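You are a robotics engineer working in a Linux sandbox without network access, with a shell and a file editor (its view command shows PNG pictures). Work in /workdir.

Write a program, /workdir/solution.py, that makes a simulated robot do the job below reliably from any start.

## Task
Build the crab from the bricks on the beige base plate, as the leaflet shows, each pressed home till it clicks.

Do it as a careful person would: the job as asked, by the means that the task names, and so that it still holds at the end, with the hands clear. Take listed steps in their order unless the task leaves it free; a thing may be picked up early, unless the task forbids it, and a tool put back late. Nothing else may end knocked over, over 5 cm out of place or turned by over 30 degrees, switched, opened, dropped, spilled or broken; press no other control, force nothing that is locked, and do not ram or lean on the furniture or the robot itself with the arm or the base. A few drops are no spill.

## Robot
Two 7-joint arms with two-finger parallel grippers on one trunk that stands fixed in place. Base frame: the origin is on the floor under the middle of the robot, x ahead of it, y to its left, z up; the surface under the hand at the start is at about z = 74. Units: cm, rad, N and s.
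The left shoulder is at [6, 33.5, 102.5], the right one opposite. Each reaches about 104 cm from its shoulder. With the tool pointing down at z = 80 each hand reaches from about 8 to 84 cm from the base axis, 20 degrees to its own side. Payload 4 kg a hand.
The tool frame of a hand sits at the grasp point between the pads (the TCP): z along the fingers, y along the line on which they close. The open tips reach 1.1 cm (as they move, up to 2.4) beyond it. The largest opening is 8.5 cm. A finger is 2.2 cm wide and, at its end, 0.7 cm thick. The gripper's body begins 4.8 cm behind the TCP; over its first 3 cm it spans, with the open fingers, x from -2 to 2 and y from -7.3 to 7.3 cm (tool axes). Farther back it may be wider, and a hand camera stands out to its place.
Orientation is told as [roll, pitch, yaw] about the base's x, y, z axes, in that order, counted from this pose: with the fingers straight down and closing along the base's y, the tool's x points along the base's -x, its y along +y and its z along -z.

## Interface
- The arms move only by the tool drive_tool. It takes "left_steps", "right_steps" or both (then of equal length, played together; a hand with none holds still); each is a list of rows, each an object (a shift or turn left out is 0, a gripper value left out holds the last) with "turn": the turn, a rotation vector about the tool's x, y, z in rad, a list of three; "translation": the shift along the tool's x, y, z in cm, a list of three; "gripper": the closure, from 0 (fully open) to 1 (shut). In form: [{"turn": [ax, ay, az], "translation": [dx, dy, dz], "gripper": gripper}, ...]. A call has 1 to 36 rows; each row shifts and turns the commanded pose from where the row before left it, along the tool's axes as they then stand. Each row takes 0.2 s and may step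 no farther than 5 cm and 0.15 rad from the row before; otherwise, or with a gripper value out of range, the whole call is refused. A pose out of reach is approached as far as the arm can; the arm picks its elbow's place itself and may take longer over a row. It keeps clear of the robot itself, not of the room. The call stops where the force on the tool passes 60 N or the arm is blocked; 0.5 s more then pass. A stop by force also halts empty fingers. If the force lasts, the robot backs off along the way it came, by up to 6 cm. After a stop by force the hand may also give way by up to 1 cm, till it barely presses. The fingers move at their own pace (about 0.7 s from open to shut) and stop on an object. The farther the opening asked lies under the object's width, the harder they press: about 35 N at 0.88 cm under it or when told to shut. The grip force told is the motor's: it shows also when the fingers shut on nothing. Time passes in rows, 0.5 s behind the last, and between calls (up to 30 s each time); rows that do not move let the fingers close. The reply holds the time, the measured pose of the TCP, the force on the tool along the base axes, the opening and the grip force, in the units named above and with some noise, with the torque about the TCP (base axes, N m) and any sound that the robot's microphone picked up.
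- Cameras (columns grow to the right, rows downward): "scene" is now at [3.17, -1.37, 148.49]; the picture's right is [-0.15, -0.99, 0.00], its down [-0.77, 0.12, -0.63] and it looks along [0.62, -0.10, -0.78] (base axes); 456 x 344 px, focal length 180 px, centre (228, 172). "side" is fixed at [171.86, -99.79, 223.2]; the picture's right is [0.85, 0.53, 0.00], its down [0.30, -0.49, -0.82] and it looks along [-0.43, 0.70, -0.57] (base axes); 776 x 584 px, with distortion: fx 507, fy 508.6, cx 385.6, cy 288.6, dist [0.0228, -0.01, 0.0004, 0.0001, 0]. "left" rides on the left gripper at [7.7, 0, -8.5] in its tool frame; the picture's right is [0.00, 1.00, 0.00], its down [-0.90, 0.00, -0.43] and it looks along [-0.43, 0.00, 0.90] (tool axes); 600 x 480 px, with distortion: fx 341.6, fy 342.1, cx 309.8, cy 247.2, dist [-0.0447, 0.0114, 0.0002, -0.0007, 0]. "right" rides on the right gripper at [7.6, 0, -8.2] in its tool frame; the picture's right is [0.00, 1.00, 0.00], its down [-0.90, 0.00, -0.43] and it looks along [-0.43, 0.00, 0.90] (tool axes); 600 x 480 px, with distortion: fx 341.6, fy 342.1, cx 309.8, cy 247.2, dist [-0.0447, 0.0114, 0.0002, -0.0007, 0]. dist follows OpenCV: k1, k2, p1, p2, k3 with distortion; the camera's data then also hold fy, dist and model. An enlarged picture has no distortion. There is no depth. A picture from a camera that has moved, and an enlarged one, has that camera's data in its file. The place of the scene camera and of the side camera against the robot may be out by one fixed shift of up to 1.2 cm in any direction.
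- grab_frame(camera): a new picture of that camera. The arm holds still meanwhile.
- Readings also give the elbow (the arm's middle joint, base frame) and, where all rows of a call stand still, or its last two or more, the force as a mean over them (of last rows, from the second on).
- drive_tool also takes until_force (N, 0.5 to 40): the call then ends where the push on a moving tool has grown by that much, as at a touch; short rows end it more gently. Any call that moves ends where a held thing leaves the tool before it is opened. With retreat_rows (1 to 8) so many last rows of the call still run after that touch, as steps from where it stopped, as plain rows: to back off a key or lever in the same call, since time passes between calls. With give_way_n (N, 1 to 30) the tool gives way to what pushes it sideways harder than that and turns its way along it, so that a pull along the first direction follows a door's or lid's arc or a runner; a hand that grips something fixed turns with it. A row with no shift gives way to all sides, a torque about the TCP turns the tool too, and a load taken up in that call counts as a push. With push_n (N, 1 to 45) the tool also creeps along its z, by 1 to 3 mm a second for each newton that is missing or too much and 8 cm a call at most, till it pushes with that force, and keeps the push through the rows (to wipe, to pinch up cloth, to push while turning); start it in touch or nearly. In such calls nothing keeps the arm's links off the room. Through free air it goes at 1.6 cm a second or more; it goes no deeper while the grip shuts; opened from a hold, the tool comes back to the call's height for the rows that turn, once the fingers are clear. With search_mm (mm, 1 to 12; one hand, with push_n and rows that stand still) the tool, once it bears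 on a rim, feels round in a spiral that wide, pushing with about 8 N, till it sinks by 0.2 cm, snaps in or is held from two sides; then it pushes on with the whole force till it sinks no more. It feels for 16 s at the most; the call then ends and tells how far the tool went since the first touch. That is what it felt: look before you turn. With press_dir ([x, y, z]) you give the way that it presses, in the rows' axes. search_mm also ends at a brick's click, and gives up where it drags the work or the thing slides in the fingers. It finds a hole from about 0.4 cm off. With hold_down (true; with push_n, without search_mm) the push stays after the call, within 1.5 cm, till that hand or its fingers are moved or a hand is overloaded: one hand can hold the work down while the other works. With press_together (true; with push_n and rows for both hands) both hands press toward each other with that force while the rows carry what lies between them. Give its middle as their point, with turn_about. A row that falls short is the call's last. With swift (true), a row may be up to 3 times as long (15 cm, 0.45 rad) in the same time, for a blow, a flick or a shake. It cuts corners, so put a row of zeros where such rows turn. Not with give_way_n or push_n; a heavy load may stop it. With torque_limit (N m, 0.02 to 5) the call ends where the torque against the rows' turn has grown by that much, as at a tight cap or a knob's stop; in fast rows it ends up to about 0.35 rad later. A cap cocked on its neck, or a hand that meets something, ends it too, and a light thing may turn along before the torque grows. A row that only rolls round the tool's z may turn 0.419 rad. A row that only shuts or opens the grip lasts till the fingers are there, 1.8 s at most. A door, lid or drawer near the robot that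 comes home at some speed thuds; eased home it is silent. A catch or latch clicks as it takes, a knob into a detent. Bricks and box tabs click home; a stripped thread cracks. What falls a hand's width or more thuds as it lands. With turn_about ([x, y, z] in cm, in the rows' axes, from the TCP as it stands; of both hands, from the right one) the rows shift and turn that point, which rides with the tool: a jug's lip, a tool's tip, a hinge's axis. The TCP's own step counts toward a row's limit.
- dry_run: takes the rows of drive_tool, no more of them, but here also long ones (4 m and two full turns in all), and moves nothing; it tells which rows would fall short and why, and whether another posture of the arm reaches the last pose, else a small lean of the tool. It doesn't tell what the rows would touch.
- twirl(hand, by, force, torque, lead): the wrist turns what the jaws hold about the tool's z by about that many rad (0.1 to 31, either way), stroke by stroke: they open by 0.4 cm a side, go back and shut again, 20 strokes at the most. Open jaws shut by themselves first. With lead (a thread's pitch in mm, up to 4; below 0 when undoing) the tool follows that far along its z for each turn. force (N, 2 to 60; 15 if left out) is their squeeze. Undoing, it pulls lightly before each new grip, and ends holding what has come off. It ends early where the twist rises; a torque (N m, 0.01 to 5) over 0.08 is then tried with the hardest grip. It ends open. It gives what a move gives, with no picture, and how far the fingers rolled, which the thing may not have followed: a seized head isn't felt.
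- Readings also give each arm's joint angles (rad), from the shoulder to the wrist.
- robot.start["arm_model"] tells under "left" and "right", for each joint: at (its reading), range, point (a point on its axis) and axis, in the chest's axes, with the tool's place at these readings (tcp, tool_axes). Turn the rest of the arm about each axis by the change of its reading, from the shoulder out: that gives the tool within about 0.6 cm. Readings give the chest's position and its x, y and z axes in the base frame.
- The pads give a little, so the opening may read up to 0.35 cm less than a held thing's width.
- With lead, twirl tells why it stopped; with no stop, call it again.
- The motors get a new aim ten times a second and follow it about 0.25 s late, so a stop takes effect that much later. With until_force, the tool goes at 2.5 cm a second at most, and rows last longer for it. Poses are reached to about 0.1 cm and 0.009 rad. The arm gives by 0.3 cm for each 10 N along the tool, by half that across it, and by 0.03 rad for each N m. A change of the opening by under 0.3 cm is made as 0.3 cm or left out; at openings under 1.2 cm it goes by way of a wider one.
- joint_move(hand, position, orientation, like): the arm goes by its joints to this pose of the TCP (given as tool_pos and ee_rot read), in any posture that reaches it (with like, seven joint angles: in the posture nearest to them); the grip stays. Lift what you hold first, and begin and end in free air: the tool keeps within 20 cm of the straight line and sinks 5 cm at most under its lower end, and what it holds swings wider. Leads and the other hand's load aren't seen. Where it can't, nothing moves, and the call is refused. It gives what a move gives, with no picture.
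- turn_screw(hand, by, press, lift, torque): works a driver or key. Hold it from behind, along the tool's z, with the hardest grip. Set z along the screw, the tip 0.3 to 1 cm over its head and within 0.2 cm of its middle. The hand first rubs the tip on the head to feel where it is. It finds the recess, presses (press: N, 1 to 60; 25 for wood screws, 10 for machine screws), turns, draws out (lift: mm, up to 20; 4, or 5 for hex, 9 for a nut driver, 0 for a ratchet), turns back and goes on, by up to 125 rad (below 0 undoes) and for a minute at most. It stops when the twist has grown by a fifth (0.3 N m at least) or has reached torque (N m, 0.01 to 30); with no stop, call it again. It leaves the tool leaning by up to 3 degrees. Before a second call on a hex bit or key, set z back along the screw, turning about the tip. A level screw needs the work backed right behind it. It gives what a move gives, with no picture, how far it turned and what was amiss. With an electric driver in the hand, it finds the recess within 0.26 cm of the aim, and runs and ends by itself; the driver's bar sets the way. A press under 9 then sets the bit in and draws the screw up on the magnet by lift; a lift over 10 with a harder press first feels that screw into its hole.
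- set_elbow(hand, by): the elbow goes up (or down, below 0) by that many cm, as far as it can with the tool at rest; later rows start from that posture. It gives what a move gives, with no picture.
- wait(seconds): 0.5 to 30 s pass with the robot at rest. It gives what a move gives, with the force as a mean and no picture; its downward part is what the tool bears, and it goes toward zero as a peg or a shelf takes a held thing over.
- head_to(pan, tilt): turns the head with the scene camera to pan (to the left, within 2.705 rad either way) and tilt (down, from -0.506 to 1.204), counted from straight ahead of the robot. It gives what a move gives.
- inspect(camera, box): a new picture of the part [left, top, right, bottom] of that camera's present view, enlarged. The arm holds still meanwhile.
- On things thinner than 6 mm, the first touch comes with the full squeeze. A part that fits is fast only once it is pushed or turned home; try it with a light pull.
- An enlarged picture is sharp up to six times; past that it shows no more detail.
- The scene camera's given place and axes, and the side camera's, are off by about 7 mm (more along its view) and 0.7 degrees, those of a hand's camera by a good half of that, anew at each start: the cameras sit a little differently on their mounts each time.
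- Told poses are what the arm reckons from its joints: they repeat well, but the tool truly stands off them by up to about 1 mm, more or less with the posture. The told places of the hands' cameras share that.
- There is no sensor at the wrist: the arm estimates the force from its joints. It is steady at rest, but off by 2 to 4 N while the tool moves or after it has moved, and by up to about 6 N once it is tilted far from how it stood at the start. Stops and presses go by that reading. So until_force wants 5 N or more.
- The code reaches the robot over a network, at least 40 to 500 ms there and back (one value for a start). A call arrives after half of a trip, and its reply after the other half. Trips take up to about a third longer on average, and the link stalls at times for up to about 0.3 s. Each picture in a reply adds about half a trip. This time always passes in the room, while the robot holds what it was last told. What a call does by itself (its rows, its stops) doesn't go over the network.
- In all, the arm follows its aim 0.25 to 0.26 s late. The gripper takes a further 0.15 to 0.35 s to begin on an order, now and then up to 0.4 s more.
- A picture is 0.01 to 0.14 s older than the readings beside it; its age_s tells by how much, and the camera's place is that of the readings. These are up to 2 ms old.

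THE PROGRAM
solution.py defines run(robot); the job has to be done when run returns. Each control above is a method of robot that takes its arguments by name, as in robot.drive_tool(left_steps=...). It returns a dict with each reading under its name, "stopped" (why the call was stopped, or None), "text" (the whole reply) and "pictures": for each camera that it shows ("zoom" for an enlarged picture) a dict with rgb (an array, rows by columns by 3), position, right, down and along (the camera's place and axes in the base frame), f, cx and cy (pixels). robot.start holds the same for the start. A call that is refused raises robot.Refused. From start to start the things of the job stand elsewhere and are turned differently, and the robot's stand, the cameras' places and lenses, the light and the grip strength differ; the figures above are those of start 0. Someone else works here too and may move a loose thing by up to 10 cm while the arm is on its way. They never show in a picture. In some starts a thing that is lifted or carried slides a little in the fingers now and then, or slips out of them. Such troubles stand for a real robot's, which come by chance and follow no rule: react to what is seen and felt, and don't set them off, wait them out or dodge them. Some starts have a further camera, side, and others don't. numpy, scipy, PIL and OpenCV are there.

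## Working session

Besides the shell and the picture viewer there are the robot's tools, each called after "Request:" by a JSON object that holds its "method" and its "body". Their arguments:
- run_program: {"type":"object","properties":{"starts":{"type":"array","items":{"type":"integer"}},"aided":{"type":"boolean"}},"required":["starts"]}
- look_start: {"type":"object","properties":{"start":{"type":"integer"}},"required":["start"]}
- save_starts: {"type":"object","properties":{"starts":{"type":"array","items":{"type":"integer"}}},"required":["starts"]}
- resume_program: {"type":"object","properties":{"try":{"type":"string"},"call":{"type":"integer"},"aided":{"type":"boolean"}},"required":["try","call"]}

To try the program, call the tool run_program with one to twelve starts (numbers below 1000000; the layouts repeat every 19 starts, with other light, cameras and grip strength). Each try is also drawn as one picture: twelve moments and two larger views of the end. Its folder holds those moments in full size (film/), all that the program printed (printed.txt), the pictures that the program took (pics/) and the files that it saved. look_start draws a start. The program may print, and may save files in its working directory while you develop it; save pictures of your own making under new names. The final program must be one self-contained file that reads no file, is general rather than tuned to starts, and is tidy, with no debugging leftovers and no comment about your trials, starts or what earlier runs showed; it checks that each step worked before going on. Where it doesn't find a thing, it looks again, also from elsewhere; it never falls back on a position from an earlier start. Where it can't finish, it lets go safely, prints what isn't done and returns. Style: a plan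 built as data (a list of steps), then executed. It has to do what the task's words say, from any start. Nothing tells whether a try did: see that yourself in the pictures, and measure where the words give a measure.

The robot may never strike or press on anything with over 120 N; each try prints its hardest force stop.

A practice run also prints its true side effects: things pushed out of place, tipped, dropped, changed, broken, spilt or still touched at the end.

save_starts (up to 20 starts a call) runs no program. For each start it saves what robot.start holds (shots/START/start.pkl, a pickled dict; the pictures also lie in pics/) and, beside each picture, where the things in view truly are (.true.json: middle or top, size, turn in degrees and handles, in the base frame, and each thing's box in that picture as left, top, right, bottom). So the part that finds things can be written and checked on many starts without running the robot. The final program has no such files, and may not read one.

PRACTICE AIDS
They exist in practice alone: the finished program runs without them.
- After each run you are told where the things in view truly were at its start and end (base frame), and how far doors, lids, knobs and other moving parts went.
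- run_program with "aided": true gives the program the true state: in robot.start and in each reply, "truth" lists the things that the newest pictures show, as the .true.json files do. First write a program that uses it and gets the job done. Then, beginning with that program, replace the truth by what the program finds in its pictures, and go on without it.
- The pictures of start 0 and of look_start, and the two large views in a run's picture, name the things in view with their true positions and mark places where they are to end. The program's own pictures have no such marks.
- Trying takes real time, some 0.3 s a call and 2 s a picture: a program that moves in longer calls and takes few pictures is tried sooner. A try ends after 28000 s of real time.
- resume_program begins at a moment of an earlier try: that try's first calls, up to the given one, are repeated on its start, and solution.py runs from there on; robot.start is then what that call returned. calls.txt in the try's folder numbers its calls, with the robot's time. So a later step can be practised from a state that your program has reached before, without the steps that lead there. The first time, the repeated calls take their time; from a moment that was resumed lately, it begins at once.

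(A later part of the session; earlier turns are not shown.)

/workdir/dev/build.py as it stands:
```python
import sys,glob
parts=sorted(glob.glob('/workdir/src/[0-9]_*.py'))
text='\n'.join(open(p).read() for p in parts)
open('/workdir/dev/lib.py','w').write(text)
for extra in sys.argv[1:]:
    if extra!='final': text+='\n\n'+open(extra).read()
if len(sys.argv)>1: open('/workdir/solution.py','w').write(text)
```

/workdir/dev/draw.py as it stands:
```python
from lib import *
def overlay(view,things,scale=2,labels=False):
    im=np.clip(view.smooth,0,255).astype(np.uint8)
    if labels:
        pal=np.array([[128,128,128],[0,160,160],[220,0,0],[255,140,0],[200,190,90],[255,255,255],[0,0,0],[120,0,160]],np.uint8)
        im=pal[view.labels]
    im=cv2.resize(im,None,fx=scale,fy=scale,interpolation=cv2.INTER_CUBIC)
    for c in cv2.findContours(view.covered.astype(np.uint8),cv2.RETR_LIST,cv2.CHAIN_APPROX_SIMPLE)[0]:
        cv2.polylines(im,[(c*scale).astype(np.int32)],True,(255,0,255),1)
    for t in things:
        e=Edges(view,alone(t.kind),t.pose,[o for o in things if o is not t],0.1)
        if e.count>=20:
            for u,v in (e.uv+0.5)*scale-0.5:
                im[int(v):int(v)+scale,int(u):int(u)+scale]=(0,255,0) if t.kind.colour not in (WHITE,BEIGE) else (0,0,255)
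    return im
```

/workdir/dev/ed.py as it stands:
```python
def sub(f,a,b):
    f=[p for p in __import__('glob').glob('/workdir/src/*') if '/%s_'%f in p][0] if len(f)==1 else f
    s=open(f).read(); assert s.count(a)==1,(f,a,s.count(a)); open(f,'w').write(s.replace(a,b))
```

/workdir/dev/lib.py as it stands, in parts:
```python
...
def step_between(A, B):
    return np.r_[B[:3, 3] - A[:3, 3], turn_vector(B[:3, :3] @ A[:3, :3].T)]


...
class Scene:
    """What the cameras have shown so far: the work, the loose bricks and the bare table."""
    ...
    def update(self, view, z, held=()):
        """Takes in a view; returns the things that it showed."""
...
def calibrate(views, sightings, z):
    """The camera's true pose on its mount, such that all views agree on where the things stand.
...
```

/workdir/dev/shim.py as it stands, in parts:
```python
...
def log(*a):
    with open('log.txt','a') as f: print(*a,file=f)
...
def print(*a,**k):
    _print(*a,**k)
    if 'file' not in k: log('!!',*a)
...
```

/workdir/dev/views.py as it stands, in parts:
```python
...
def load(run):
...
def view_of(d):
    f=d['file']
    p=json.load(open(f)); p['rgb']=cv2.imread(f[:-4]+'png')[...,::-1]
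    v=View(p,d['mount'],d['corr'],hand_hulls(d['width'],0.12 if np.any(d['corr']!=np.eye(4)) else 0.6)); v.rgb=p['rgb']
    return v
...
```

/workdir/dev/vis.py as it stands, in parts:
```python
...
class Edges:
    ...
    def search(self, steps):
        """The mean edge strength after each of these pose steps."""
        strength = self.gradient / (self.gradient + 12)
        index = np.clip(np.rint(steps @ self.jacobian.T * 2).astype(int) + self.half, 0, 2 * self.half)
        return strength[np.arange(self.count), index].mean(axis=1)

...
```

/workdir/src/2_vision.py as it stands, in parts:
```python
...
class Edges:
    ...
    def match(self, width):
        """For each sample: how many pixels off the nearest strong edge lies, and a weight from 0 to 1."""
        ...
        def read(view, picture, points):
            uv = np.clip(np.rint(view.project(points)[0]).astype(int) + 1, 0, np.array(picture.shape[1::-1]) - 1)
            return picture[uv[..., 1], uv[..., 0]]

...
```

```bash
cd /workdir && dev/S 484 520 runs/021_start5 | cut -c1-140
```

```text
.484 961 r 3 [60.63 -10.54 84.12] [.0 .004 2.786] F [.1 1.9 .0] w 4.03 .0
.485 963 r 4 [60.66 -10.6 86.64] [.0 .004 2.786] F [-.4 1.0 1.3] w 6.04 .1
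 fit beige base plate (59.61 -13.61 74.08 y-110.2 t.1) d [.103 -.084 .028 -.001 -.001 .001] o.74 e1699
 fit beige base plate (59.61 -13.61 74.08 y-110.2 t.1) d [0. -.001 .001 0. -0. -0. ] o.74 e1697
 fit white 2x2 (60.71 -10.60 78.55 y-20.3 t.2) d [-.004 .001 -.013 -.001 -.001 -.001] o.92 e98
< stand_back [-.004 -0. -.013 -0. -.002 -.001]
== state 486 built 17
> take step11[17] #486 1512s
> pick right white 2x2(75.48 -44.56 74.05 y15.6 t.0) grip(75.48 -44.56 77.03 y-74.4 t.0)w3.16 False #486 1512s
.487 967 r 11 [75.32 -44.62 85.88] [.003 -.002 1.842] F [.8 .6 1.2] w 5.43 .1
 saw #488 1 of 3
.489 969 r 4 [75.29 -44.65 79.17] [.003 -.002 1.843] F [-.8 1.3 2.9] w 4.45 .1
.490 971 r 6 [75.42 -44.59 77.04] [.003 -.002 1.843] F [-.4 .6 2.5] w 4.45 .1
.491 973 r 1 [75.43 -44.6 77.07] [.003 -.002 1.843] F [-.4 .6 2.6] w 3.15 41.6
> lower_to_seat step11[17] #491 1522s
.492 976 r 12 [58.41 -16.67 85.01] [-.004 -.005 2.786] F [-.6 .6 1.9] w 3.15 41.6
 fit white 2x2 (58.29 -16.66 81.99 y-20.4 t.2) d [-.025 .092 .028 0. .001 0. ] o.81 e79
 fit white 2x2 (58.28 -16.66 82.00 y-20.4 t.4) d [-.026 .093 .036 .002 .004 0. ] o.81 e79
 fit beige base plate (59.61 -13.63 74.08 y-110.2 t.1) d [-.007 -.016 .026 -.001 -.002 0. ] o.75 e1277
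 fit beige base plate (59.61 -13.63 74.08 y-110.2 t.1) d [-0. 0. -.002 -0. -0. -0. ] o.75 e1277
.494 979 r 6 [58.24 -16.83 82.56] [.002 .002 2.785] F [-.2 1.3 2.9] w 3.15 42.0
 fit white 2x2 (58.12 -16.84 79.56 y-20.4 t.3) d [.002 -.002 -.001 0. 0. 0. ] o.75 e71
 fit white 2x2 (58.11 -16.83 79.55 y-20.4 t.2) d [-.012 .001 -.005 .002 .006 0. ] o.75 e72
 fit beige base plate (59.58 -13.61 74.07 y-110.2 t.2) d [-.027 .018 -.009 -.001 -0. -0. ] o.75 e994
.496 981 r 5 [58.53 -16.66 81.98] [.002 .002 2.785] F [-.1 -.3 2.8] w 3.15 41.4 touch
< lower_to_seat (58.49 -16.69 81.54 y-20.2 t.2)
> find_studs step11[17] (58.49 -16.69 81.54 y-20.2 t.2) #496 1536s
.497 986 r 19 [58.44 -16.82 81.99] [-.002 .005 2.785] F [-.6 1.6 5.2] w 3.15 42.1
 fit white 2x2 (58.33 -16.82 78.96 y-20.4 t.4) d [.001 -0. .001 0. 0. -0. ] o.72 e64
 fit white 2x2 (58.30 -16.82 78.95 y-20.4 t.1) d [-.024 .007 -.007 .003 .008 -0. ] o.73 e65
 fit beige base plate (59.59 -13.61 74.08 y-110.3 t.1) d [.013 -0. .004 .001 .001 -0. ] o.76 e1083
.499 992 r 27 [58.43 -16.84 81.97] [.003 .004 2.782] F [.4 .2 7.1] w 3.15 41.5
 fit white 2x2 (58.32 -16.85 78.94 y-20.5 t.4) d [-.001 -.001 .002 0. 0. 0. ] o.73 e65
 fit white 2x2 (58.29 -16.84 78.94 y-20.5 t.4) d [-.024 .007 0. .004 .01 0. ] o.74 e65
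 fit beige base plate (59.72 -13.53 74.06 y-110.1 t.1) d [.127 .075 -.015 -.001 0. .003] o.78 e1169
.501 999 r 27 [58.64 -16.88 81.96] [.002 .005 2.789] F [.1 -.9 6.0] w 3.15 42.0
 fit white 2x2 (58.51 -16.88 78.94 y-20.2 t.4) d [0. -.001 .001 0. 0. 0. ] o.73 e65
 fit white 2x2 (58.49 -16.88 78.94 y-20.2 t.2) d [-.02 .006 .001 .004 .009 0. ] o.73 e64
 fit beige base plate (59.90 -13.46 74.06 y-110.1 t.1) d [.182 .078 .004 .001 .001 -0. ] o.77 e1138
.503 1006 r 27 [58.84 -16.72 81.95] [.0 .007 2.788] F [.7 -.6 6.1] w 3.15 41.7
 fit white 2x2 (58.75 -16.72 78.96 y-20.2 t.4) d [.001 0. .001 0. 0. 0. ] o.74 e67
 fit white 2x2 (58.73 -16.71 78.96 y-20.2 t.1) d [-.017 .006 -.001 .003 .008 -0. ] o.75 e66
 fit beige base plate (60.29 -13.22 74.07 y-110.0 t.1) d [.392 .235 .002 -0. -0. .002] o.75 e874
.505 1008 r 4 [58.84 -16.71 81.95] [.0 .007 2.786] F [1.3 .0 15.7] w 3.15 41.9
.506 1009 r 4 [58.85 -16.71 81.95] [.0 .005 2.787] F [-1.0 1.5 25.9] w 3.15 41.7
.507 1010 r 4 [58.84 -16.7 81.93] [.002 .009 2.787] F [3.2 -.3 31.3] w 3.15 41.6
.508 1012 r 2 [58.81 -16.86 81.93] [-.002 .012 2.786] F [.9 1.9 .6] w 3.15 41.8
> stand_back step11[17] #508 1638s
.509 1013 r 3 [58.8 -16.81 84.48] [-.002 .014 2.786] F [.5 .8 -.7] w 4.03 .1
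.510 1015 r 4 [58.8 -16.77 86.97] [-.002 .014 2.786] F [.0 -.1 .8] w 6.04 .1
 fit beige base plate (60.31 -13.23 74.05 y-110.0 t.1) d [.015 -.005 -.007 -.002 -.001 -0. ] o.71 e1256
 fit beige base plate (60.31 -13.23 74.05 y-110.0 t.1) d [0. -0. 0. -0. -0. -0.] o.71 e1258
 fit white 2x2 (59.02 -15.98 78.68 y-20.5 t2.6) d [-.189 .244 .144 -.023 -.036 -.009] o.42 e-9
< stand_back [-.261 .164 .144 -.009 -.042 -.009]
!! trying again as the white 2x2 did not go home
== state 511 built 17
> recover #511 1643s
.512 1018 r 8 [59.13 -16.27 89.09] [-.002 .005 1.897] F [-.4 -.4 .0] w 8.51 .1
 saw #513 1 of 2 plate (60.31 -13.23 74.08 y-110.0 t.0)
.514 1023 r 17 [59.13 -16.25 89.07] [.004 -.001 -2.283] F [-.2 .2 1.6] w 8.51 .1
 saw #515 1 of 2 plate (60.30 -13.24 74.06 y-110.0 t.3)
.516 1028 r 17 [59.18 -16.24 89.1] [-.002 -.005 -.183] F [-.2 1.1 .8] w 8.51 .1
 saw #517 1 of 2 plate (60.35 -13.20 74.09 y-110.0 t.3)
 stray white 2x2(58.72 -16.80 78.98 y69.8 t.6) [.01 -.01 1. ]
> righting_grip white 2x2(58.72 -16.80 78.98 y69.8 t.6) #517 1664s
< righting_grip [right,grip(58.71 -16.82 81.63 y159.8 t.5)w3.16]
.518 1038 r 3 [58.58 -17.0 90.72] [.009 -.009 -.352] F [1.2 2.8 -.2] w 5.43 .0
.520 1040 r 4 [58.65 -16.9 84.31] [.007 -.005 -.353] F [-.4 .5 2.2] w 4.45 .1
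```

```bash
cd /workdir && python - <<'E'
import sys; sys.path.insert(0,'dev')
from ed import sub
sub('2',"    for lift in (0, -0.5, 0.5, -1, 1):\n","    for lift in (0,) if view.calibrated else (0, -0.5, 0.5, -1, 1):\n")
sub('2',"        if result.support > 0.55:\n","        if result.support > 0.65:\n")
sub('2',"        self.eye = self.camera[:3, 3]\n","        self.eye, self.calibrated = self.camera[:3, 3], (correction != np.eye(4)).any()\n")
E
cat > dev/Q <<'E'
#!/usr/bin/env python
# seating detail: for each find_studs, the tool and plate offsets ring by ring
import sys,re,ast,numpy as np
for run in sys.argv[2:]:
    L=open(run+'/log.txt').read().split('\n'); cur=None
    for i,l in enumerate(L):
        m=re.match(r'> find_studs (\S+) \((\S+) (\S+) (\S+) y(\S+)',l)
        if m:
            goal=np.array([float(x) for x in m.groups()[1:4]]); name=m.group(1)
            touch=ast.literal_eval(re.search(r'\[.*?\]',L[i-2]).group(0)); cur=['%s %s %s touch %s'%(run[-6:],name,l.split()[-2],(touch-goal).round(2))]; n=0; continue
        if cur:
            m=re.match(r'    \.(\d+) \d+ \w (\d+) (\[.*?\]).*F (\[.*?\])',l)
            if m:
                p=np.array(ast.literal_eval(m.group(3)))-goal; F=ast.literal_eval(m.group(4))
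                if int(m.group(2))>15: n+=1; cur.append('\n    ring %s F%.0f'%(p.round(2),F[2]))
                else: cur.append('z%.2f/%.0f'%(p[2],F[2]))
                if 'click' in l: cur.append('CLICK')
            m=re.match(r'  fit beige.* d \[(.*?)\]',l)
            if m: cur.append('plate+'+','.join('%.2f'%float(x) for x in m.group(1).split()[:2]))
            if l.startswith(('> stand_back','!!')):
                if n>=int(sys.argv[1]): print(*cur)
                cur=None
E
chmod +x dev/Q; dev/Q 2 runs/020* runs/021_start[3-7]
```

```text
start2 step6[8] #271 touch [-0.03  0.07  0.49] 
    ring [-0.01 -0.18  0.48] F5 plate+0.09,-0.01 
    ring [ 0.1  -0.17  0.31] F5 z0.04/10 CLICK z0.03/1
start2 step11[17] #495 touch [ 0.   -0.02  0.43] 
    ring [-0.07 -0.05  0.39] F6 plate+0.02,-0.02 
    ring [ 0.02 -0.1   0.35] F3 z0.06/9 CLICK z0.08/-1
start4 step5[7] #225 touch [ 0.06 -0.01  0.41] 
    ring [-0.07 -0.12  0.42] F4 plate+-0.02,-0.00 
    ring [-0.12 -0.17  0.33] F4 z0.30/14 z-0.04/22 CLICK z-0.03/-2
start4 step12[18] #511 touch [ 0.06 -0.01  0.44] 
    ring [-0.12 -0.11  0.44] F6 plate+-0.12,0.01 
    ring [-0.27 -0.12  0.1 ] F0 z0.03/9 CLICK z0.01/-2
start4 step12[19] #539 touch [0.05 0.04 0.48] 
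    ring [-0.04 -0.1   0.46] F6 plate+-0.01,-0.01 
    ring [-0.13 -0.13  0.17] F3 z0.03/10 CLICK z0.02/1
start5 step6[9] #297 touch [0.08 0.01 0.45] 
    ring [-0.07 -0.15  0.43] F7 plate+-0.01,0.03 
    ring [-0.1  -0.11  0.29] F5 z0.03/12 CLICK z0.03/1
start5 step11[16] #474 touch [0.05 0.02 0.42] 
    ring [-0.04 -0.13  0.43] F7 plate+-0.01,0.00 
    ring [ 0.   -0.11  0.43] F8 plate+0.05,0.01 
    ring [ 0.05 -0.21  0.41] F8 plate+0.12,0.04 
    ring [ 0.15 -0.17  0.29] F3 z0.01/10 CLICK z0.01/2
start5 step11[17] #496 touch [0.04 0.03 0.44] 
    ring [-0.05 -0.13  0.45] F5 plate+0.01,-0.00 
    ring [-0.06 -0.15  0.43] F7 plate+0.13,0.07 
    ring [ 0.15 -0.19  0.42] F6 plate+0.18,0.08 
    ring [ 0.35 -0.03  0.41] F6 plate+0.39,0.23 z0.41/16 z0.41/26 z0.39/31 z0.39/1
start5 step12[19] #587 touch [0.08 0.04 0.43] 
    ring [-0.09 -0.13  0.43] F8 plate+-0.03,-0.01 
    ring [-0.18 -0.15  0.11] F5 z0.02/13 CLICK z0.02/0
start6 step2[1] #95 touch [0.11 0.04 0.45] 
    ring [-0.05 -0.15  0.45] F5 plate+0.09,-0.03 
    ring [ 0.07 -0.18  0.42] F5 plate+0.23,-0.04 
    ring [ 0.25 -0.25  0.45] F5 plate+0.09,-0.06 
    ring [ 0.31 -0.26  0.31] F4 z0.30/14 z0.25/23 z-0.08/24 CLICK z-0.07/2
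start6 step5[6] #205 touch [ 0.06 -0.01  0.41] 
    ring [-0.03 -0.06  0.4 ] F4 plate+0.09,-0.01 
    ring [ 0.04 -0.09  0.29] F6 z0.28/16 z-0.04/17 CLICK z0.00/-2
start6 step12[19] #577 touch [0.02 0.   0.41] 
    ring [-0.09 -0.16  0.4 ] F7 plate+0.01,-0.01 
    ring [-0.14 -0.07  0.09] F-0 z0.00/8 CLICK z-0.02/-1
start7 step4[4] #157 touch [ 0.06 -0.02  0.4 ] 
    ring [-0.1  -0.04  0.39] F3 plate+-0.14,0.07 
    ring [-0.21 -0.03  0.38] F5 z0.36/12 z0.06/18 CLICK z0.08/1
start7 step6[8] #245 touch [0.06 0.02 0.52] 
    ring [-0.09 -0.05  0.48] F6 plate+0.00,-0.02 
    ring [-0.05 -0.17  0.36] F5 z0.07/12 CLICK z0.07/4
start7 step10[14] #411 touch [0.03 0.03 0.42] 
    ring [-0.12 -0.11  0.44] F4 plate+-0.28,-0.16 
    ring [-0.36 -0.3   0.4 ] F5 plate+-0.28,-0.09 
    ring [-0.64 -0.44  0.31] F3 z0.30/12 z0.26/21 z-0.10/25 CLICK z-0.01/-2
start7 step11[16] #497 touch [ 0.   -0.02  0.51] 
    ring [-0.02 -0.04  0.51] F6 plate+0.01,0.02 
    ring [ 0.03 -0.04  0.39] F5 z0.11/11 CLICK z0.11/2
start7 step12[18] #553 touch [0.   0.01 0.55] 
    ring [-0.02 -0.02  0.55] F7 plate+-0.02,-0.03 
    ring [ 0.01 -0.15  0.58] F6 plate+0.01,-0.01 
    ring [ 0.02 -0.21  0.57] F7 plate+0.03,0.04 
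    ring [-0.02 -0.1   0.2 ] F2 z0.16/10 CLICK z0.17/-0
start7 step12[19] #585 touch [0.03 0.09 0.59] 
    ring [ 0.   -0.14  0.59] F6 plate+0.01,-0.01 
    ring [ 0.01 -0.19  0.58] F8 plate+-0.02,0.02 
    ring [-0.1  -0.07  0.23] F-1 z0.14/7 CLICK z0.14/-1
```

```bash
cd /workdir && dev/S 320 342 runs/021_start6 | grep -v " fit" | cut -c1-130; dev/S 334 356 runs/021_start7 | grep -v " fit"| cut -c1-130
```

```text
.320 602 r 4 [63.44 -10.32 84.35] [.007 .007 .115] F [-1.7 .0 -2.1] w 6.04 .1
< stand_back [.024 .003 -.055 .002 -.002 -0. ]
== state 321 built 11
> take step8[11] #321 886s
> pick right red 2x6(71.93 -30.97 73.98 y88.5 t.1) grip(71.94 -30.98 78.33 y88.5 t.1)w2.53 True #321 886s
.322 606 r 14 [72.0 -31.11 87.14] [-.005 .004 -1.599] F [-.8 -1.1 -.5] w 4.85 .1
 saw #323 3 of 9
> felt_height right grip(71.94 -31.00 78.32 y88.6 t.0)w2.53 #323 892s
.324 608 r 4 [71.92 -31.08 79.22] [-.005 .002 -1.597] F [-1.0 -1.3 -.2] w .0 21.1
.325 610 r 5 [72.08 -30.95 78.68] [-.005 .0 -1.595] F [-2.3 -1.6 2.5] w .0 20.5 touch
.326 611 r 1 [71.83 -31.06 79.58] [.002 .002 -1.595] F [.8 1.2 -1.6] w .0 21.0
< felt_height grip(71.94 -31.00 78.34 y88.6 t.0)w2.53
.327 612 r 3 [71.84 -31.09 79.24] [.002 .0 -1.595] F [.2 1.1 .9] w 3.88 .1
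.328 613 r 3 [71.91 -30.92 78.43] [.002 .0 -1.595] F [-1.6 -1.4 .4] w 3.88 .0
.329 614 r 1 [71.98 -30.94 78.65] [.005 .0 -1.595] F [-1.3 -.1 3.4] w .0 20.9
.330 617 r 2 [71.92 -30.95 82.31] [.005 .009 -1.595] F [-1.8 -.7 -.1] w 3.88 .1
!! trying again as the fingers missed the red 2x6
> look_at_work #330 903s
.331 619 r 7 [61.12 -13.44 87.94] [.002 .0 -1.232] F [-.2 -1.4 -.2] w 8.52 .0
 saw #332 1 of 8 plate (60.34 -10.49 73.98 y-83.5 t.2)
== state 332 built 11
> take step8[11] #332 907s
> pick left red 2x6(64.88 14.69 73.97 y104.5 t.2) grip(64.88 14.68 76.95 y-75.5 t.2)w3.16 #332 907s
.333 623 r 8 [49.91 -36.12 93.89] [.0 .002 -1.637] F [-1.6 -.5 -2.0] w 8.52 .1
.334 625 l 8 [64.8 14.53 86.03] [.004 -.002 1.824] F [.0 .1 .4] w 5.44 .0
 saw #335 3 of 8
.336 628 l 4 [64.68 14.76 79.33] [-.002 .002 1.822] F [1.7 .1 .0] w 4.44 .1
.337 629 l 6 [64.84 14.72 76.95] [.0 .002 1.822] F [-.6 -.6 -.4] w 4.44 .0
.338 631 l 1 [64.86 14.71 77.0] [-.002 .002 1.822] F [-.6 -.4 -.2] w 3.16 25.6
> put_down step=step8[11] #338 920s
.339 633 l 5 [56.91 6.26 80.2] [-.005 .007 1.573] F [-.5 -.9 -.7] w 3.16 25.9
.340 636 l 12 [57.09 6.41 77.02] [.002 .005 1.565] F [-.7 -.3 -1.2] w 3.16 25.6 touch
.341 638 l 4 [57.02 6.46 80.06] [.0 .005 1.567] F [.3 .8 -2.0] w 4.44 .0
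> pick right red 2x6(57.08 6.49 74.02 y89.7 t.0) grip(57.08 6.49 78.37 y89.7 t.0)w2.53 True #341 929s
.342 641 l 10 [49.85 36.06 94.04] [-.005 .0 2.112] F [-1.0 .4 -.6] w 4.44 .0
.334 640 l 4 [58.01 4.0 80.14] [-.002 -.002 1.571] F [.9 .0 -4.7] w 4.44 .0
> pick right red 2x6(58.01 3.98 74.04 y90.0 t.0) grip(58.01 3.98 78.39 y90.0 t.0)w2.53 True #334 920s
.335 642 l 10 [49.99 36.07 93.97] [-.002 .004 2.143] F [1.6 -.8 -2.1] w 4.44 .1
.336 645 r 12 [57.86 4.07 87.51] [-.007 .001 -1.569] F [-1.1 .7 -.3] w 4.88 .1
 saw #337 2 of 6 plate (60.93 -13.14 73.77 y-85.3 t.4)
> felt_height right grip(57.99 3.67 78.29 y89.7 t.1)w2.53 #337 926s
.338 648 r 5 [57.85 3.75 79.41] [-.005 .003 -1.576] F [-1.3 .4 3.0] w .0 20.7
.339 650 r 6 [58.05 3.7 78.73] [-.005 .003 -1.576] F [-2.1 2.4 2.7] w .0 20.8 touch
.340 650 r 1 [57.95 3.62 79.57] [.002 .002 -1.578] F [-1.4 1.0 -.6] w .0 20.7
< felt_height grip(57.99 3.67 78.39 y89.7 t.1)w2.53
.341 652 r 3 [57.92 3.67 79.34] [.004 .0 -1.576] F [-.9 .8 1.2] w 3.88 .0
.342 653 r 3 [58.04 3.68 78.42] [.004 .0 -1.576] F [-1.5 -.8 3.1] w 3.88 .1
.343 654 r 1 [58.06 3.72 78.73] [.005 .002 -1.576] F [-.7 -.6 5.7] w .0 17.3
.344 656 r 3 [57.92 3.64 82.41] [.002 .0 -1.576] F [-1.1 -.2 -.4] w 3.88 .0
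!! trying again as the fingers missed the red 2x6
> look_at_work #344 938s
.345 658 r 7 [60.05 -16.08 88.01] [.002 .005 -1.84] F [-.1 .4 .3] w 8.53 .0
 saw #346 2 of 6 plate (61.06 -13.08 73.88 y-85.3 t.3)
== state 346 built 12
> take step8[12] #346 941s
> pick right red 2x6(57.99 3.68 73.88 y89.7 t.1) grip(57.99 3.67 78.23 y89.7 t.1)w2.53 True #346 941s
.347 662 r 6 [57.87 3.62 87.23] [.0 .003 -1.578] F [-2.0 -.2 .5] w 4.8 .1
 saw #348 2 of 6 plate (60.96 -13.13 73.77 y-85.3 t.4)
> felt_height right grip(59.47 3.83 78.29 y87.6 t.1)w2.53 #348 945s
.349 664 r 5 [59.37 3.83 79.22] [.0 .001 -1.604] F [-2.0 -.8 2.0] w .0 22.3
.350 665 r 5 [59.57 3.87 78.73] [.0 .002 -1.613] F [-1.7 .4 2.6] w .0 22.0 touch
.351 666 r 1 [59.34 3.76 79.6] [-.002 .002 -1.613] F [-1.4 -.5 .3] w .0 22.0
< felt_height grip(59.47 3.83 78.39 y87.6 t.1)w2.53
.352 667 r 3 [59.4 3.73 79.36] [.002 .01 -1.613] F [-1.4 .2 .4] w 3.88 .1
.353 669 r 3 [59.44 3.92 78.36] [-.002 .002 -1.613] F [-1.7 -1.8 1.3] w 3.88 .0
.354 670 r 1 [59.44 3.92 78.39] [.0 .002 -1.613] F [-1.7 -1.7 1.6] w 2.52 27.1
> lower_to_seat step8[12] #354 954s
.355 674 r 16 [64.16 -16.23 84.2] [.012 -.003 .073] F [-2.5 .7 1.4] w 2.52 26.7
```

```bash
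cd /workdir && dev/S 436 470 runs/021_start7 | grep -v " fit" | cut -c1-170; dev/S 530 548 runs/021_start7 | grep -v " fit"| cut -c1-170
```

```text
 saw #436 1 of 5
> pick left red 2x4 sloped(65.64 30.34 74.06 y8.3 t.0) grip(65.39 30.30 76.49 y-171.7 t.0)w6.36 #436 1235s
.437 820 l 6 [65.19 30.28 85.64] [.007 .002 .148] F [-.2 -.6 -2.0] w 8.53 .0
 saw #438 3 of 5
.439 822 l 4 [65.32 30.25 78.64] [.007 .002 .148] F [1.1 .8 -1.9] w 7.72 .1
.440 824 l 5 [65.55 30.26 76.5] [.004 -.005 .149] F [1.3 .5 .4] w 7.72 .1
.441 826 l 1 [65.55 30.28 76.55] [.004 -.005 .149] F [1.3 .3 .3] w 6.36 26.3
> put_down step=step10[15] #441 1244s
.442 828 l 11 [56.56 2.95 79.76] [.011 -.003 .0] F [-.2 -.1 -2.2] w 2.76 2.1 the held thing left the tool
!! trying again as the left hand did not get where it was sent
> look_at_work #442 1247s
.443 832 l 12 [50.03 36.07 94.01] [-.005 .0 .6] F [-.5 .1 -2.2] w .0 22.1
!! trying again as the red 2x4 sloped slipped out of the fingers
== state 443 built 15
> recover #443 1250s
.444 833 l 3 [50.23 36.16 88.99] [-.002 -.003 .559] F [.1 .7 -2.3] w 8.53 .2
 saw #445 1 of 4
.446 837 l 17 [50.24 36.2 89.02] [.002 .004 2.66] F [.3 .9 -2.4] w 8.53 .0
 saw #447 1 of 4
.448 842 l 16 [50.28 36.18 89.0] [-.002 .0 -1.525] F [-.1 .5 -1.7] w 8.53 .1
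 saw #449 2 of 4
 stray None None
> search_for red 2x4 sloped 1 #449 1274s
> survey -2.16 #449 1274s
.450 861 l 35 [55.95 17.89 97.88] [-.002 -.002 .096] F [.6 1.8 -3.7] w 8.53 .1
 saw #451 4 of 5
.452 864 l 7 [71.98 30.22 97.85] [-.08 -.184 .353] F [.5 .5 -1.9] w 8.53 .1
 saw #453 0 of 5
.454 867 l 8 [69.94 5.85 97.83] [-.118 -.278 .003] F [-.1 1.2 -1.1] w 8.53 .1
 saw #455 1 of 5
.456 870 l 11 [49.98 36.06 93.86] [.0 .002 .473] F [.1 -.9 -2.1] w 8.53 .1
.457 872 r 6 [55.87 -17.83 97.97] [.0 .0 -.1] F [-1.3 -.4 .2] w 8.53 .0
 saw #458 1 of 5 plate (60.12 -13.81 73.83 y-85.3 t.4)
.459 875 r 7 [71.89 -30.25 98.03] [.084 -.183 -.356] F [-.3 1.6 .9] w 8.53 .0
 saw #460 1 of 5
.461 878 r 8 [69.85 -5.9 98.05] [.124 -.283 -.016] F [-.6 -1.4 2.2] w 8.53 .2
 saw #462 1 of 5
< survey [view#451,view#453,view#455,view#458]
== state 462 built 15
> take step10[15] #462 1310s
> pick right red 2x4 sloped(60.14 10.98 74.03 y14.2 t.0) grip(59.90 10.92 76.46 y-165.8 t.0)w6.36 False #462 1310s
.463 881 r 7 [59.86 10.84 85.55] [.0 -.004 .251] F [-1.6 .8 1.0] w 8.53 .1
 saw #464 3 of 5
.465 884 r 4 [60.0 10.63 78.48] [.0 -.004 .243] F [-.3 .0 .4] w 7.72 .0
.466 886 r 5 [60.07 10.77 76.31] [-.002 -.002 .243] F [-.1 .7 2.1] w 7.72 .2
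.467 887 r 1 [60.05 10.75 76.35] [.0 -.002 .243] F [-.5 -.1 2.0] w 6.36 26.4
> lower_to_seat step10[15] #467 1319s
.468 891 r 16 [65.13 -16.47 84.23] [.0 .002 -1.489] F [-.6 1.0 .5] w 6.36 26.6
.470 894 r 6 [65.13 -16.73 81.9] [-.002 .012 -1.487] F [.0 -1.3 2.8] w 6.36 27.1
.530 1002 r 7 [49.97 -36.12 93.98] [-.005 .003 2.868] F [-.1 .3 1.0] w 6.04 .1
.531 1004 l 4 [55.17 31.16 85.9] [.002 .002 .522] F [-.2 .2 -.9] w 3.88 .1
 saw #532 1 of 2
.533 1006 l 4 [55.05 31.49 79.27] [.002 .002 .52] F [.6 -.1 -1.3] w 2.88 .0
.534 1007 l 6 [54.96 31.5 77.15] [.002 .003 .52] F [-1.0 .2 .2] w 2.84 .0
.535 1008 l 1 [54.97 31.5 77.17] [.002 .003 .52] F [-1.0 .3 .3] w 1.56 26.9
> put_down step=step12[18] #535 1517s
.536 1011 l 10 [58.46 5.02 80.07] [.0 .005 .058] F [-.6 2.1 -1.1] w .0 21.7 the held thing left the tool
!! trying again as the black round slipped out of the fingers
== state 536 built 18
> recover #536 1521s
.537 1013 l 4 [58.47 5.03 89.05] [-.005 -.004 .002] F [.2 -.1 -2.6] w 8.53 .1
 saw #538 2 of 2 plate (60.00 -13.42 74.05 y-84.9 t.2)
.539 1017 l 17 [58.47 4.97 89.08] [.0 .0 2.102] F [.6 .5 -2.1] w 8.53 .0
 saw #540 2 of 2
.541 1022 l 17 [58.5 5.05 89.02] [.002 -.004 -2.083] F [-1.1 1.0 -3.3] w 8.53 .0
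 saw #542 2 of 2 plate (60.01 -13.38 74.08 y-84.9 t.3)
 stray black round(57.97 12.70 74.13 y16.7 t.2) [-0. -0. 1.]
== state 542 built 18
> take step12[18] #542 1540s
> pick right black round(57.97 12.70 74.04 y16.7 t.0) grip(57.97 12.70 77.11 y16.7 t.0)w1.52 False #542 1540s
.543 1032 l 10 [50.0 36.03 94.06] [-.002 .002 -1.525] F [.0 .9 -1.6] w 8.48 .1
.544 1036 r 14 [57.86 12.63 86.07] [.003 .005 -2.848] F [-2.3 .1 1.4] w 3.84 .1
 saw #545 2 of 2
.546 1038 r 4 [58.03 12.46 79.45] [.004 .005 -2.85] F [-.6 -.1 1.2] w 2.84 .0
.547 1040 r 6 [57.99 12.59 77.13] [-.002 -.002 -2.85] F [-1.8 -.1 -.9] w 2.84 .1
.548 1041 r 1 [57.99 12.59 77.14] [-.002 -.002 -2.85] F [-1.8 .0 -1.0] w 1.56 27.4
> lower_to_seat step12[18] #548 1556s
```

```bash
cd /workdir && python dev/build.py; cat > dev/t17.py <<'E'
import sys,time; sys.path.insert(0,'/workdir/dev')
from views import *
for run in sys.argv[1:]:
  D=load(run)
  for ns,later in (((12,14,16),34),((21,23,25),27)):
    ds=[dict(D[n]) for n in ns]; z=ds[0]['table']; out=[step_between(np.eye(4),D[later]['corr'])]
    corr=np.eye(4)
    for it in range(3):
        S=Scene(); S.work=ds[0]['work']; S.table[:]=True
        vs=[view_of({**d,'corr':corr}) for d in ds]
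        seen=[S.update(v,z) for v in vs]
        c=calibrate(vs,seen,z)
        if c is None: break
        corr=c; out.append(step_between(np.eye(4),c))
    print(run[-6:],ds[0]['name'],[len(s) for s in seen]); 
    for o in out: print('     ',o[:3].round(2),(o[3:]*1000).round(1))
E
python dev/t17.py runs/021_start{0,4,7} runs/020_start2
```

```text
start0 left [8, 6, 9]
      [ 0.44  0.2  -0.47] [5.4 1.9 0.8]
      [ 0.44  0.2  -0.47] [5.3 1.9 0.8]
      [ 0.46  0.21 -0.48] [5.5 1.3 0.4]
      [ 0.46  0.21 -0.48] [5.6 1.3 0.4]
start0 right [3, 3, 1]
      [0. 0. 0.] [0. 0. 0.]
      [-0.11  0.19 -1.28] [ 2.2  0.3 -1.1]
      [-0.07  0.17 -1.29] [ 1.2 -0.9 -1.9]
      [-0.07  0.16 -1.29] [ 1.1 -1.  -1.9]
start4 left [7, 6, 7]
      [ 0.08  0.45 -0.35] [ 1.  -3.8 -1. ]
      [ 0.08  0.45 -0.35] [ 1.  -3.8 -1. ]
      [ 0.09  0.46 -0.36] [ 1.2 -3.9 -1. ]
      [ 0.09  0.46 -0.36] [ 1.2 -3.8 -1. ]
start4 right [2, 4, 3]
      [ 0.2   0.39 -0.27] [-1.   2.5  2.4]
      [ 0.15  0.4  -0.32] [-0.1  4.7  2.3]
      [ 0.17  0.42 -0.31] [0.8 3.9 2.1]
      [ 0.17  0.42 -0.31] [0.9 3.9 2.1]
start7 left [10, 6, 6]
      [-0.11 -0.16  0.26] [-4.6 -0.5 -0. ]
      [-0.11 -0.16  0.26] [-4.6 -0.5 -0. ]
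      [-0.1  -0.18  0.29] [-5.  -1.  -0.3]
      [-0.1  -0.18  0.29] [-5.  -0.9 -0.2]
start7 right [4, 4, 4]
      [ 0.21 -0.03 -0.44] [ 0.7 -7.8 -1.2]
      [ 0.27 -0.09 -0.63] [-0.6 -8.  -3.5]
      [ 0.29 -0.11 -0.65] [-1.8 -8.8 -3.2]
      [ 0.29 -0.11 -0.65] [-1.9 -8.8 -3.2]
start2 left [10, 7, 8]
      [-0.   -0.3  -0.14] [-0.9 -0.9 -1.1]
      [ 0.   -0.31 -0.13] [-1.2 -1.2 -1.2]
      [-0.02 -0.2  -0.14] [ 3.1 -0.9 -0.3]
      [-0.03 -0.18 -0.14] [ 3.7 -0.6 -0.2]
start2 right [2, 3, 3]
      [ 0.19 -0.11 -0.69] [2.2 4.1 1.4]
      [ 0.2  -0.11 -0.69] [2.2 4.  1.4]
      [ 0.19 -0.12 -0.69] [1.9 4.2 1.4]
      [ 0.19 -0.12 -0.69] [1.9 4.1 1.4]
```

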